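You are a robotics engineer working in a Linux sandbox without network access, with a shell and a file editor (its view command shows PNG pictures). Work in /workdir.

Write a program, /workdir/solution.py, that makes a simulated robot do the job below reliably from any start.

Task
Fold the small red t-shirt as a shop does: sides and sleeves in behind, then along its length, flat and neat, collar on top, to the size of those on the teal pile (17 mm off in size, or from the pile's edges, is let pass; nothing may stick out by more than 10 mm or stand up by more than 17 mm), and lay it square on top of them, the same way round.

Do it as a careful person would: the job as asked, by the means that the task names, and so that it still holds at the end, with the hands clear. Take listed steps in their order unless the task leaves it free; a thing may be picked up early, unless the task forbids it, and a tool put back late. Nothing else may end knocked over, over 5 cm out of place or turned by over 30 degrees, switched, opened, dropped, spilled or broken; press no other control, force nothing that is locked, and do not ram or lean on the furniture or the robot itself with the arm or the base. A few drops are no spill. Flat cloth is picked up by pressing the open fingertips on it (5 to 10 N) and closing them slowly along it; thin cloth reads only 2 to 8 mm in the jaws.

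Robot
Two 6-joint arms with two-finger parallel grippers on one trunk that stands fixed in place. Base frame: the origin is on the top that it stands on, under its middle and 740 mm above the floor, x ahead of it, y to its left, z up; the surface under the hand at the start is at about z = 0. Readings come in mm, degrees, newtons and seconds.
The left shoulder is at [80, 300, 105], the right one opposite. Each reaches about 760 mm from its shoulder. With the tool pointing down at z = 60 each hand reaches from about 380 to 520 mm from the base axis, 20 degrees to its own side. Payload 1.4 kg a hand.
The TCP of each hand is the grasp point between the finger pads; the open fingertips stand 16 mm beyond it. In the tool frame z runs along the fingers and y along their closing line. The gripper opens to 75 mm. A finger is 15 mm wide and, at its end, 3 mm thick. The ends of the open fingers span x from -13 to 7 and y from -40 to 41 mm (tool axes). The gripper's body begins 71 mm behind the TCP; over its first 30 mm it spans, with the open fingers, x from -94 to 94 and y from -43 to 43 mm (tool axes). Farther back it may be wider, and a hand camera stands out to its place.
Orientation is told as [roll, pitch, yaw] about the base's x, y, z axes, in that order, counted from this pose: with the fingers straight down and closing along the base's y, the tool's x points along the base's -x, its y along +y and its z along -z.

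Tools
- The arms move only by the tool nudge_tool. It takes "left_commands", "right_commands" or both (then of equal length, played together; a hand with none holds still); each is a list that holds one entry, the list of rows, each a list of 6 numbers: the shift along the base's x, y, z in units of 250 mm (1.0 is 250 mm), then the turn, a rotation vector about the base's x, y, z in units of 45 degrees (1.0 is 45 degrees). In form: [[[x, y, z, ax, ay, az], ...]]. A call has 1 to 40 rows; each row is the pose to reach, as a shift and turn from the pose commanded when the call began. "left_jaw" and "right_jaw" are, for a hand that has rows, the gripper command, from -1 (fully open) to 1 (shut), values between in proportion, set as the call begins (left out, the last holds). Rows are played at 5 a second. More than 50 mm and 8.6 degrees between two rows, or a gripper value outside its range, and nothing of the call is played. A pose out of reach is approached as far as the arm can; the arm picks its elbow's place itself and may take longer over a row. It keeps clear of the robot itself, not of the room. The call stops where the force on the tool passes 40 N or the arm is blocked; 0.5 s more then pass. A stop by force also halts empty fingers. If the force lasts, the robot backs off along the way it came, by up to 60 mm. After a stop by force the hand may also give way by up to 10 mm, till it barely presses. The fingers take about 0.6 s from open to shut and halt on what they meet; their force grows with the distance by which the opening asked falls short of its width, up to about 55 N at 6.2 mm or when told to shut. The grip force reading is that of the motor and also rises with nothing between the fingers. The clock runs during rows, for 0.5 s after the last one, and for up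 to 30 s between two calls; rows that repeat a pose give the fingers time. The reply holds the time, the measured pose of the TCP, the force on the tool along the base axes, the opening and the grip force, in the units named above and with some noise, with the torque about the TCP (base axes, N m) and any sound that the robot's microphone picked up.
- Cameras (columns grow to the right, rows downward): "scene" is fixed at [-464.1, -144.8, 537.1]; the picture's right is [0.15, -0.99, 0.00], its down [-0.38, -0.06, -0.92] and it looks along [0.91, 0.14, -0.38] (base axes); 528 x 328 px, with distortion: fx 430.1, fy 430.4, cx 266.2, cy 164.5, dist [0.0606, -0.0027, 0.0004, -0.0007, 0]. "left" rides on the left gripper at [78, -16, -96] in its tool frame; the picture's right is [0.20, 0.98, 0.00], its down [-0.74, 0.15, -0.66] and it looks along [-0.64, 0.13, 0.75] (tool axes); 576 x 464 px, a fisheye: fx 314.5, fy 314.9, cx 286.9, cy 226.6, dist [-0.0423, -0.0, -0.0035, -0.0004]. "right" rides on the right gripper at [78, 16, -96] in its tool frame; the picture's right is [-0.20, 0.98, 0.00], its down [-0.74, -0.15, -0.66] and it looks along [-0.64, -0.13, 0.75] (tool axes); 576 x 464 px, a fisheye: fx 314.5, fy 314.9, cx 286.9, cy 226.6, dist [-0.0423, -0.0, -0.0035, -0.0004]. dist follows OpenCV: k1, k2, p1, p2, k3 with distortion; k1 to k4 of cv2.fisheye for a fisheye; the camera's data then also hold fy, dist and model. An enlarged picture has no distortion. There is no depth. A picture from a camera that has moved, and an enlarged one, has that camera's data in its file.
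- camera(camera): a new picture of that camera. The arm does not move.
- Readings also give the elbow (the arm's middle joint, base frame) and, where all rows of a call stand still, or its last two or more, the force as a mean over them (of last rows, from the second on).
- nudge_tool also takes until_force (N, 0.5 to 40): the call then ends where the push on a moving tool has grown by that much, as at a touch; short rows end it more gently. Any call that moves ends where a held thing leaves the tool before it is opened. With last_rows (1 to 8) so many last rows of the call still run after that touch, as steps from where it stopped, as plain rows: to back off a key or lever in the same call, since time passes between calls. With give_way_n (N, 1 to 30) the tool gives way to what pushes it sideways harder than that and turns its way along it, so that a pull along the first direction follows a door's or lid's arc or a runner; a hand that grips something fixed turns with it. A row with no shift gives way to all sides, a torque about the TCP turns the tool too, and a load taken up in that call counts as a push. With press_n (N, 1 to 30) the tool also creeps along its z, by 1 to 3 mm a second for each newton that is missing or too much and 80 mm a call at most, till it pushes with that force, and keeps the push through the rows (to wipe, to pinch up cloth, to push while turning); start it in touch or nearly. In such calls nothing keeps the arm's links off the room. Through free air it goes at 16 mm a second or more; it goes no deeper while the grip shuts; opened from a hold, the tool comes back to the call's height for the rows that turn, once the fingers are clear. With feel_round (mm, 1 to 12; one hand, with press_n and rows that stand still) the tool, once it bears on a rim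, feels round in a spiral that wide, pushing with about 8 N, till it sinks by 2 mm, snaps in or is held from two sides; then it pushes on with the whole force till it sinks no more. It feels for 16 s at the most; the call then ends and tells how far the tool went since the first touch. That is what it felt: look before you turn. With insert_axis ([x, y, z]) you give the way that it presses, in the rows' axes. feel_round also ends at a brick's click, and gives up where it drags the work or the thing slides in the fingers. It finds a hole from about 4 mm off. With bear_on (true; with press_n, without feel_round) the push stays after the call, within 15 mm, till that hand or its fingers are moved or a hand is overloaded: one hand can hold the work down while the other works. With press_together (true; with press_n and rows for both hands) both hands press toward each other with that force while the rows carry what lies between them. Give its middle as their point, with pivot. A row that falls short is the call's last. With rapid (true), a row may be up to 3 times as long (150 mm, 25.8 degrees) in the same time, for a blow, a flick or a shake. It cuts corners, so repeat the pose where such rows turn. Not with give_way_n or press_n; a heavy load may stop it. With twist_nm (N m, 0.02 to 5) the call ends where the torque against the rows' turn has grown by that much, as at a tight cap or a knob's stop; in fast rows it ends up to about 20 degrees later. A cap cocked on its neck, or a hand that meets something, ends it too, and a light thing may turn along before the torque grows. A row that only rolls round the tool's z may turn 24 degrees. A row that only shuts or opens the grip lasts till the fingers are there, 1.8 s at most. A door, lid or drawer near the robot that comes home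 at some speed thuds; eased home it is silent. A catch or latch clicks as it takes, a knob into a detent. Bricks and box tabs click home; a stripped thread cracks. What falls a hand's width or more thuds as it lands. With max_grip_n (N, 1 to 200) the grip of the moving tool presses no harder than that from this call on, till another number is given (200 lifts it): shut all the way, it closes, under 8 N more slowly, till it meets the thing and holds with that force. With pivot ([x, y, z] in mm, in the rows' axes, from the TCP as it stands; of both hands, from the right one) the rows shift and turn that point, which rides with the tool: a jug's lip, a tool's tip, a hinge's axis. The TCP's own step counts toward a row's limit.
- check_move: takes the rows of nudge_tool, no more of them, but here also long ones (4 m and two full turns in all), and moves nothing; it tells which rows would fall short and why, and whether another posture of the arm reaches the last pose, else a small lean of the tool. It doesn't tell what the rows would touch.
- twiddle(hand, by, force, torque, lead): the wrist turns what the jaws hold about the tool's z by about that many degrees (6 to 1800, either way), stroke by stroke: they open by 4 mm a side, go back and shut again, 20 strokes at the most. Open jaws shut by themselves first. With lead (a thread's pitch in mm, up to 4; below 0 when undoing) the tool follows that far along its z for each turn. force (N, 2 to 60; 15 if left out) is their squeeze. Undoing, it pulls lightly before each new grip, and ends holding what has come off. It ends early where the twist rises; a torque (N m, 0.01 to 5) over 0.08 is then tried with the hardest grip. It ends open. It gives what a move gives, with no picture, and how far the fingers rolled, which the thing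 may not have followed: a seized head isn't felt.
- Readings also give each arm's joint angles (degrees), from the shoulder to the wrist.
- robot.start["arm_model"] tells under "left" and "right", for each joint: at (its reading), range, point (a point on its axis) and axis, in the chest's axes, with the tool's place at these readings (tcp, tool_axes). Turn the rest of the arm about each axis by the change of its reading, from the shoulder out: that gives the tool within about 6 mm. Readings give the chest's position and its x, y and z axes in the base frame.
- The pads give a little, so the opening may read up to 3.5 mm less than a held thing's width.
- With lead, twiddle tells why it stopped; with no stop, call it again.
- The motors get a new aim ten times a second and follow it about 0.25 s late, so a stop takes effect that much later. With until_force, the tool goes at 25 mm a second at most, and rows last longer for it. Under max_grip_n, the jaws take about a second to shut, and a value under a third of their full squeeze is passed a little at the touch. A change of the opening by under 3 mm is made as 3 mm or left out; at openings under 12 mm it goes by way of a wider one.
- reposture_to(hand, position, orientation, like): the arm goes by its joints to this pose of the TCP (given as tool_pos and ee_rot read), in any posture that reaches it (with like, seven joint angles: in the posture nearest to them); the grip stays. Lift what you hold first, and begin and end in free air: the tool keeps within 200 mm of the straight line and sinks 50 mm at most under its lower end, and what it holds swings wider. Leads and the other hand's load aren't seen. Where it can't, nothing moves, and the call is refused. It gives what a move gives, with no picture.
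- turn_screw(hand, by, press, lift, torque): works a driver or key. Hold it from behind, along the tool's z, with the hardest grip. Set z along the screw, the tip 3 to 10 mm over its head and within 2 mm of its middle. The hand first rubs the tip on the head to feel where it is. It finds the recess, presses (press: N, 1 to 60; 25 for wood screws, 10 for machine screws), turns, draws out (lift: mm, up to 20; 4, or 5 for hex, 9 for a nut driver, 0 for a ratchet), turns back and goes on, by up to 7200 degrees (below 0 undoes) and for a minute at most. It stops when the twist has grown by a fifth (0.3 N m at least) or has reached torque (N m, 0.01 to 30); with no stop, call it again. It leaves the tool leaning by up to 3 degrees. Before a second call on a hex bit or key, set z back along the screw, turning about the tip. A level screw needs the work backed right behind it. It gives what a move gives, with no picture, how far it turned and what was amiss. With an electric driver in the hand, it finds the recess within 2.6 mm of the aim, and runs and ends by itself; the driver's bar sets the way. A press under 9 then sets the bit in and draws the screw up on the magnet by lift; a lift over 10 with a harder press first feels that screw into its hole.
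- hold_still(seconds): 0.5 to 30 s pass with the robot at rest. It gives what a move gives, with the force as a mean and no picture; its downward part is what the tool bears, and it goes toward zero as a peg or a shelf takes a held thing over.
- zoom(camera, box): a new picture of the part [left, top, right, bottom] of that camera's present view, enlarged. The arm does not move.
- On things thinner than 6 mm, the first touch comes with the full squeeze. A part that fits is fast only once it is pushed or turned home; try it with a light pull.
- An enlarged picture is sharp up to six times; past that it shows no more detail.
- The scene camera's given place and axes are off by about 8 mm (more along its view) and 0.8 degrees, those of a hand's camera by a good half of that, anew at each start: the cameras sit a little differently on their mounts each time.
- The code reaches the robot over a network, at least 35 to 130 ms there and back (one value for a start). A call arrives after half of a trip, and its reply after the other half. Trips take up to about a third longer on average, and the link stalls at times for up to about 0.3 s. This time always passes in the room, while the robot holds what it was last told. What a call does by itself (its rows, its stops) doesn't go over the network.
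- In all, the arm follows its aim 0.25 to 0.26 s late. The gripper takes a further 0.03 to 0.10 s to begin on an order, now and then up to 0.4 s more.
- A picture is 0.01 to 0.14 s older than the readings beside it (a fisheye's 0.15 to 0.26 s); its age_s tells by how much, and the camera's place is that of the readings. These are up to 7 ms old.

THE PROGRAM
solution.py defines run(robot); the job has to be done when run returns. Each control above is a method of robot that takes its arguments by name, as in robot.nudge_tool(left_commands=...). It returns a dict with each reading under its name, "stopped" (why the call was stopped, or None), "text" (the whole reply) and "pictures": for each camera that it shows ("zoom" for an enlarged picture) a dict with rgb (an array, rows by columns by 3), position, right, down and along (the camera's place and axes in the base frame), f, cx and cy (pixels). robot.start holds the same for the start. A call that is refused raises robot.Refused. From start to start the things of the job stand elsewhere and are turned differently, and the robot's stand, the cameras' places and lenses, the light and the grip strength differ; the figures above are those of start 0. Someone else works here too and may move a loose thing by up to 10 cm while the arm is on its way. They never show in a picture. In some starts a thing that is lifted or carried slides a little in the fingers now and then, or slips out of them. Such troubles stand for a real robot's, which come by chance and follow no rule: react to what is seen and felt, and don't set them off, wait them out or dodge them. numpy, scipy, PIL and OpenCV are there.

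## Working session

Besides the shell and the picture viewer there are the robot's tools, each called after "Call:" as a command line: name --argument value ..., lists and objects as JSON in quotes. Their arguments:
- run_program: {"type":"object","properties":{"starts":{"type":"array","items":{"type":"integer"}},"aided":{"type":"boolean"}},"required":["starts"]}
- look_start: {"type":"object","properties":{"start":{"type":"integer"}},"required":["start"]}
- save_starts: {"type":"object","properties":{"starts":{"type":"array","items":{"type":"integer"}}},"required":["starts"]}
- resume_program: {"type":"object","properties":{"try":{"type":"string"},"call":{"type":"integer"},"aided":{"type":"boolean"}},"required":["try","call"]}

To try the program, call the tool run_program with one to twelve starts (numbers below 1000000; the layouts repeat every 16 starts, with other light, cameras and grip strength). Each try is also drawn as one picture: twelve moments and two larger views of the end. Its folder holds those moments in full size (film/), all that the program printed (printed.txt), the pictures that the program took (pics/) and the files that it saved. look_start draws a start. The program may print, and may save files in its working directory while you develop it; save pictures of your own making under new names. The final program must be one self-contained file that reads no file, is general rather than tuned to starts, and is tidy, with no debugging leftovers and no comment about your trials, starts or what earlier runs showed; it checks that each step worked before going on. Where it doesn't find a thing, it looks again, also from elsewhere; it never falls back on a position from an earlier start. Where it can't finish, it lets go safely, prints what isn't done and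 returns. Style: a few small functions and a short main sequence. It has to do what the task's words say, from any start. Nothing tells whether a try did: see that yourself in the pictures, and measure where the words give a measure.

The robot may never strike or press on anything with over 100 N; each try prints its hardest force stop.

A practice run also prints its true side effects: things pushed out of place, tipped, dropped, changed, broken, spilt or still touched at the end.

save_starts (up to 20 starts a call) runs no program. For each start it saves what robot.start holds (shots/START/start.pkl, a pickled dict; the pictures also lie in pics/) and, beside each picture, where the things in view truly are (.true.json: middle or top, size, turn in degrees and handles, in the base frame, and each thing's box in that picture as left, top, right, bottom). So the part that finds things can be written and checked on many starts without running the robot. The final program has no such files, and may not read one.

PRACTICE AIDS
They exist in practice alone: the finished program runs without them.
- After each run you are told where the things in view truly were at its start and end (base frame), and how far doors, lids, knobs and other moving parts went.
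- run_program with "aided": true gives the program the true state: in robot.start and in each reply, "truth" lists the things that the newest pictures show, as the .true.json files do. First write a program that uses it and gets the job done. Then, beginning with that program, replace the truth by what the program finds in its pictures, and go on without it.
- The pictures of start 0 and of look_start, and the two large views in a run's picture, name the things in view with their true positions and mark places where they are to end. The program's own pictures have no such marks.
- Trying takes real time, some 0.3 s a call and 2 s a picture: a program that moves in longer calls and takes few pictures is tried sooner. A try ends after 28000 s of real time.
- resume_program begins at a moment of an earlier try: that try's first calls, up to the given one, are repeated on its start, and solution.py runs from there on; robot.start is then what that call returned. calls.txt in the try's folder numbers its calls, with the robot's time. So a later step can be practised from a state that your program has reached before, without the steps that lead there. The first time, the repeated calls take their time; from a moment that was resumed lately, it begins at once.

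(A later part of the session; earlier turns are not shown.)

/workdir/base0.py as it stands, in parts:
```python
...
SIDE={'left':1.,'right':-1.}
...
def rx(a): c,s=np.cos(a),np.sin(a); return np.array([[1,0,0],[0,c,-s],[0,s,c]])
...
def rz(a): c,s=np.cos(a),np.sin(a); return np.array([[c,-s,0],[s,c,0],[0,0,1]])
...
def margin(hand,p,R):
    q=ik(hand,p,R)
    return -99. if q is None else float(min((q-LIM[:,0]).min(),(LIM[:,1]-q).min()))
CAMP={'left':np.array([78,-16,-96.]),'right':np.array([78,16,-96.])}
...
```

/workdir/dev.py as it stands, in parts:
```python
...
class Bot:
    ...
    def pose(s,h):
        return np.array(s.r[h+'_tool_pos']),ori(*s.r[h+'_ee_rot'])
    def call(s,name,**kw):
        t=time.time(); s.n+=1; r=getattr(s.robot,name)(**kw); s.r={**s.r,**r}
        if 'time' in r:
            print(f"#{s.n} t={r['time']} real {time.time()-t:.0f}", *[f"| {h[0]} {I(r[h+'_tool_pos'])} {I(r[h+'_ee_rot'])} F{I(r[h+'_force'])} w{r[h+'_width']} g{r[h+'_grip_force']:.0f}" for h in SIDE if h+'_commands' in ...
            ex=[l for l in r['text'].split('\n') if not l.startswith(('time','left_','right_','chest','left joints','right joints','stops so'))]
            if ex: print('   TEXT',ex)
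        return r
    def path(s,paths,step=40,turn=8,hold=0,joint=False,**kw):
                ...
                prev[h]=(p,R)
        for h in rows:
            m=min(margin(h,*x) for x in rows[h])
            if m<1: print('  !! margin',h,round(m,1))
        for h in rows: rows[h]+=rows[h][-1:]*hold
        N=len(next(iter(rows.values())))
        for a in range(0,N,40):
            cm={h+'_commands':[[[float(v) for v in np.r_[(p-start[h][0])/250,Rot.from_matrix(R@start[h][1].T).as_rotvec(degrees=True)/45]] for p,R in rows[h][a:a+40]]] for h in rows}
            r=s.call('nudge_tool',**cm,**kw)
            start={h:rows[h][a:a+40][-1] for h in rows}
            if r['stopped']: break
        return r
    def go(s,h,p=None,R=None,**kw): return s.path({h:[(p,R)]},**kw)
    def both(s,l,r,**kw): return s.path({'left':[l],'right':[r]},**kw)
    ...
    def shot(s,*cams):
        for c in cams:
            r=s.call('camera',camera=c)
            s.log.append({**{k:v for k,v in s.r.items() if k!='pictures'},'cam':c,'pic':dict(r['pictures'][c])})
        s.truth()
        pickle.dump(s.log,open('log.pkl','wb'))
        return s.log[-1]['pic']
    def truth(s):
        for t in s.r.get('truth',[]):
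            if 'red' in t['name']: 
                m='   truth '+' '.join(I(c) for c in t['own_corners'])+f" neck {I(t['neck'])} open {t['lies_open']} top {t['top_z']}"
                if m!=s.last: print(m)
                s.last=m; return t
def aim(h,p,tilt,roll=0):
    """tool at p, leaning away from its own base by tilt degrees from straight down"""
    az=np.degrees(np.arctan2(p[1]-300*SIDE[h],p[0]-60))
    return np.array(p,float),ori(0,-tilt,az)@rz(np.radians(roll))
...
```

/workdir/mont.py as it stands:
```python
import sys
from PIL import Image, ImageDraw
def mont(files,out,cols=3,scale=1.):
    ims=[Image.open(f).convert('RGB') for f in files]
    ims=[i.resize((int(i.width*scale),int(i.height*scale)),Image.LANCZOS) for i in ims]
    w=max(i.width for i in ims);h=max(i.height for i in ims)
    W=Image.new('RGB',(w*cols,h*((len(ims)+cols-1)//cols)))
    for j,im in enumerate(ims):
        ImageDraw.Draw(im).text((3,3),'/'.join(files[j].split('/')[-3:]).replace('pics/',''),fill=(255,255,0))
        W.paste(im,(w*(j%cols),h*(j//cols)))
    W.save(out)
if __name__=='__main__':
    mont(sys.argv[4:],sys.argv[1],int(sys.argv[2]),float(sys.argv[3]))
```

```bash
cd /workdir; ls runs/010*/pics/*.png | xargs -n1 basename | tr '\n' ' '; python3 mont.py v/a.png 4 .8 $(ls runs/010*/pics/*.png | tail -n 14 | grep -v scene)
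```

```text
049_left.png 050_scene.png 056_left.png 057_right.png 059_left.png 060_right.png 063_scene.png 064_zoom.png 069_scene.png 070_left.png 071_right.png 073_scene.png 074_left.png 076_left.png 077_zoom.png 
```

View /workdir/v/a.png

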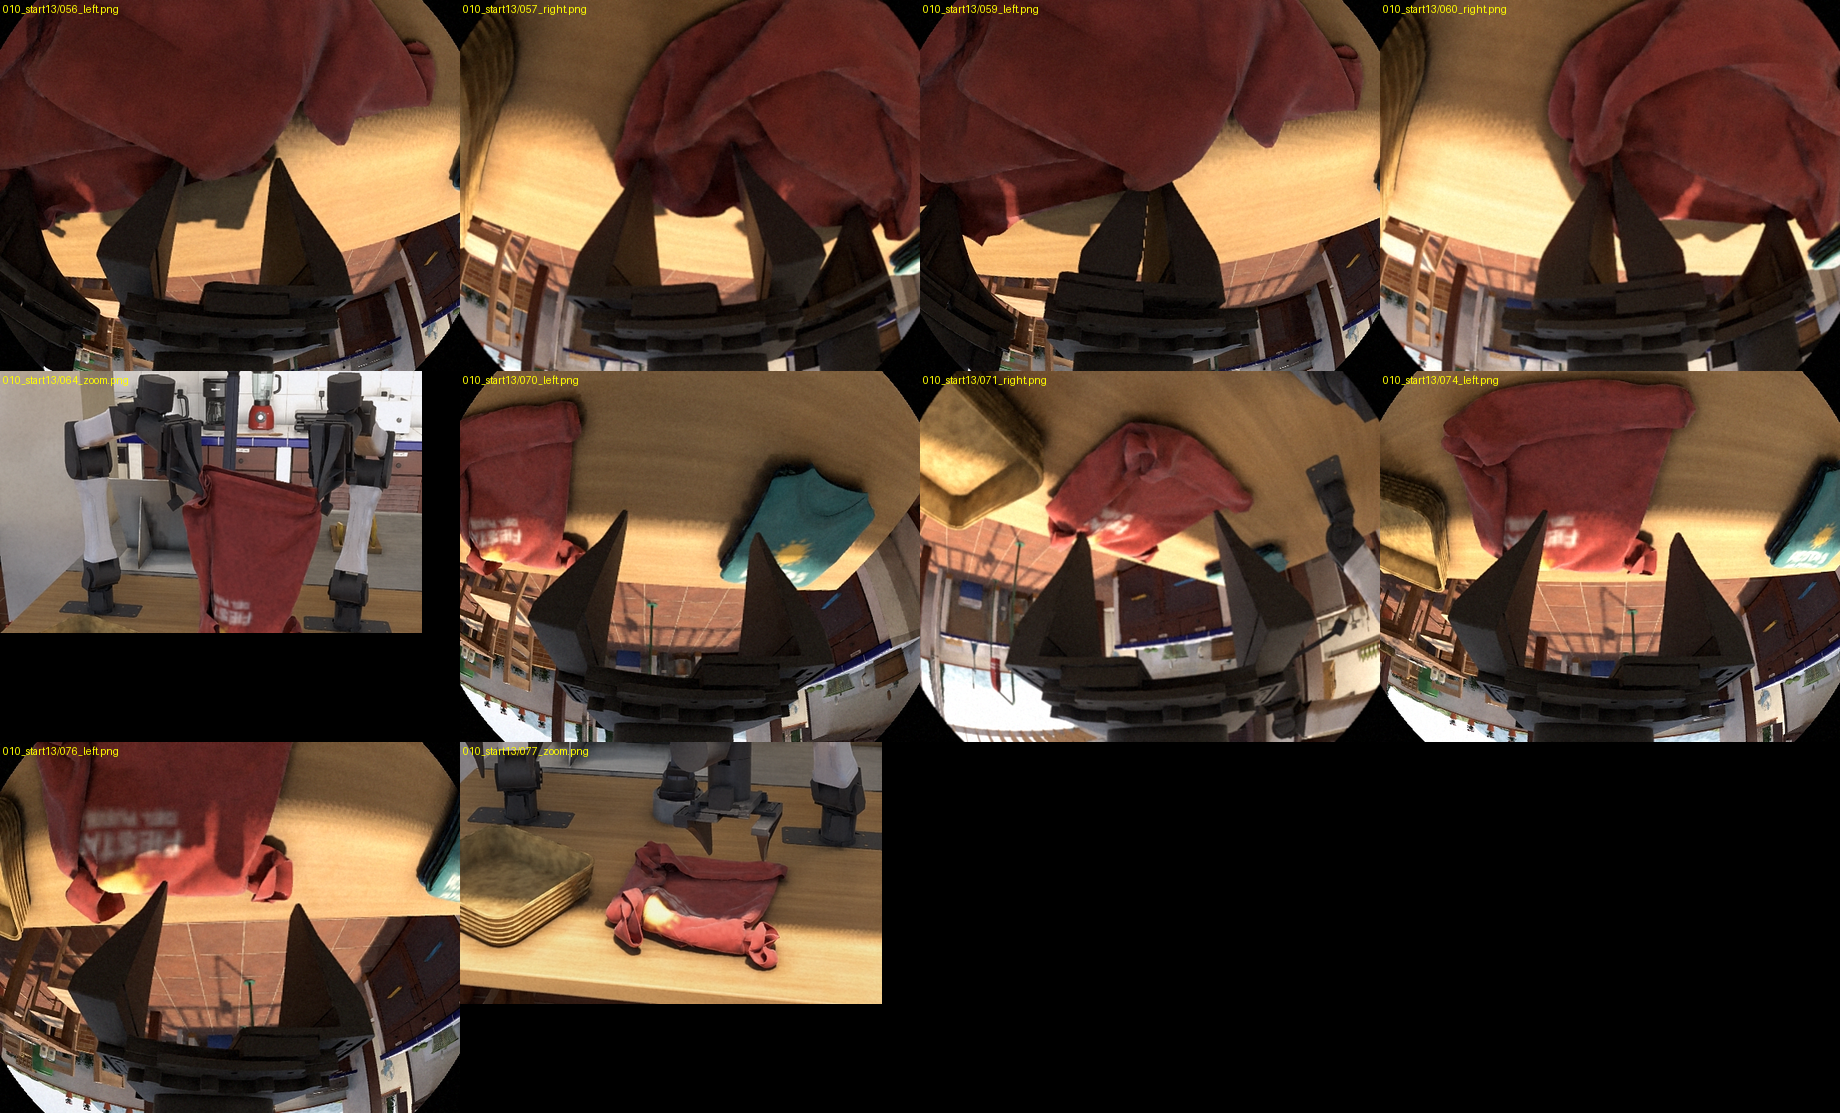

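```bash
cd /workdir
cat base0.py dev.py - > solution.py <<'EOF'
def run(robot):
    b=Bot(robot); b.shot('scene','left','right')
    rng=np.random.default_rng(5)
    def rnd(h):
        while True:
            z=rng.uniform(110,420) if h=='left' else rng.uniform(190,420)
            p=np.array([rng.uniform(200,500),rng.uniform(130,600) if h=='left' else rng.uniform(-480,-110),z])
            t=rng.uniform(0,80) if rng.random()<.4 else rng.uniform(0,35)
            _,R=aim(h,p,t); R=R@rx(np.radians(rng.uniform(-25,25)))@rz(np.radians(rng.uniform(-100,100)))
            cam=p+R@CAMP[h]
            if margin(h,p,R)>6 and np.hypot(p[0]-60,p[1]-300*SIDE[h])>240 and cam[2]>(130 if h=='left' else 200) and abs(cam[1])>110: return p,R
    for i in range(22):
        b.both(rnd('left'),rnd('right'),joint=True,hold=2); b.shot('left','right')
    b.both(aim('left',(330,300,150),10),aim('right',(250,-400,220),40),joint=True)
    if abs(b.truth()['centre'][0]-280)<2:
        for az in (-70,-35,0):
          for tilt in (-30,-15,0,15):
            for roll in (0,-90,90):
                a=np.radians(az); P=[np.array([60+r*np.cos(a),300+r*np.sin(a),16]) for r in range(260,50,-15)]
                R=aim('left',P[0],tilt,roll)[1]; p0,R0=b.pose('left')
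                rows=[[float(v) for v in np.r_[(p-p0)/250,Rot.from_matrix(R@R0.T).as_rotvec(degrees=True)/45]] for p in P]
                print('CHECK',az,tilt,roll,robot.check_move(left_commands=[rows])['text'][:330].replace('\n',' '))
    for p,t in (((250,180,0),0),((420,150,0),0),((440,330,0),10),((300,200,0),25)):
        b.go('left',*aim('left',np.array(p)+[0,0,70],t),joint=True,left_jaw=1)
        b.go('left',*aim('left',np.array(p)+[0,0,35],t))
        b.call('nudge_tool',left_commands=[[[0]*6]*12],press_n=4); b.shot('left')
        b.go('left',*aim('left',np.array(p)+[0,0,70],t))
EOF
```

```text
(no output)
```

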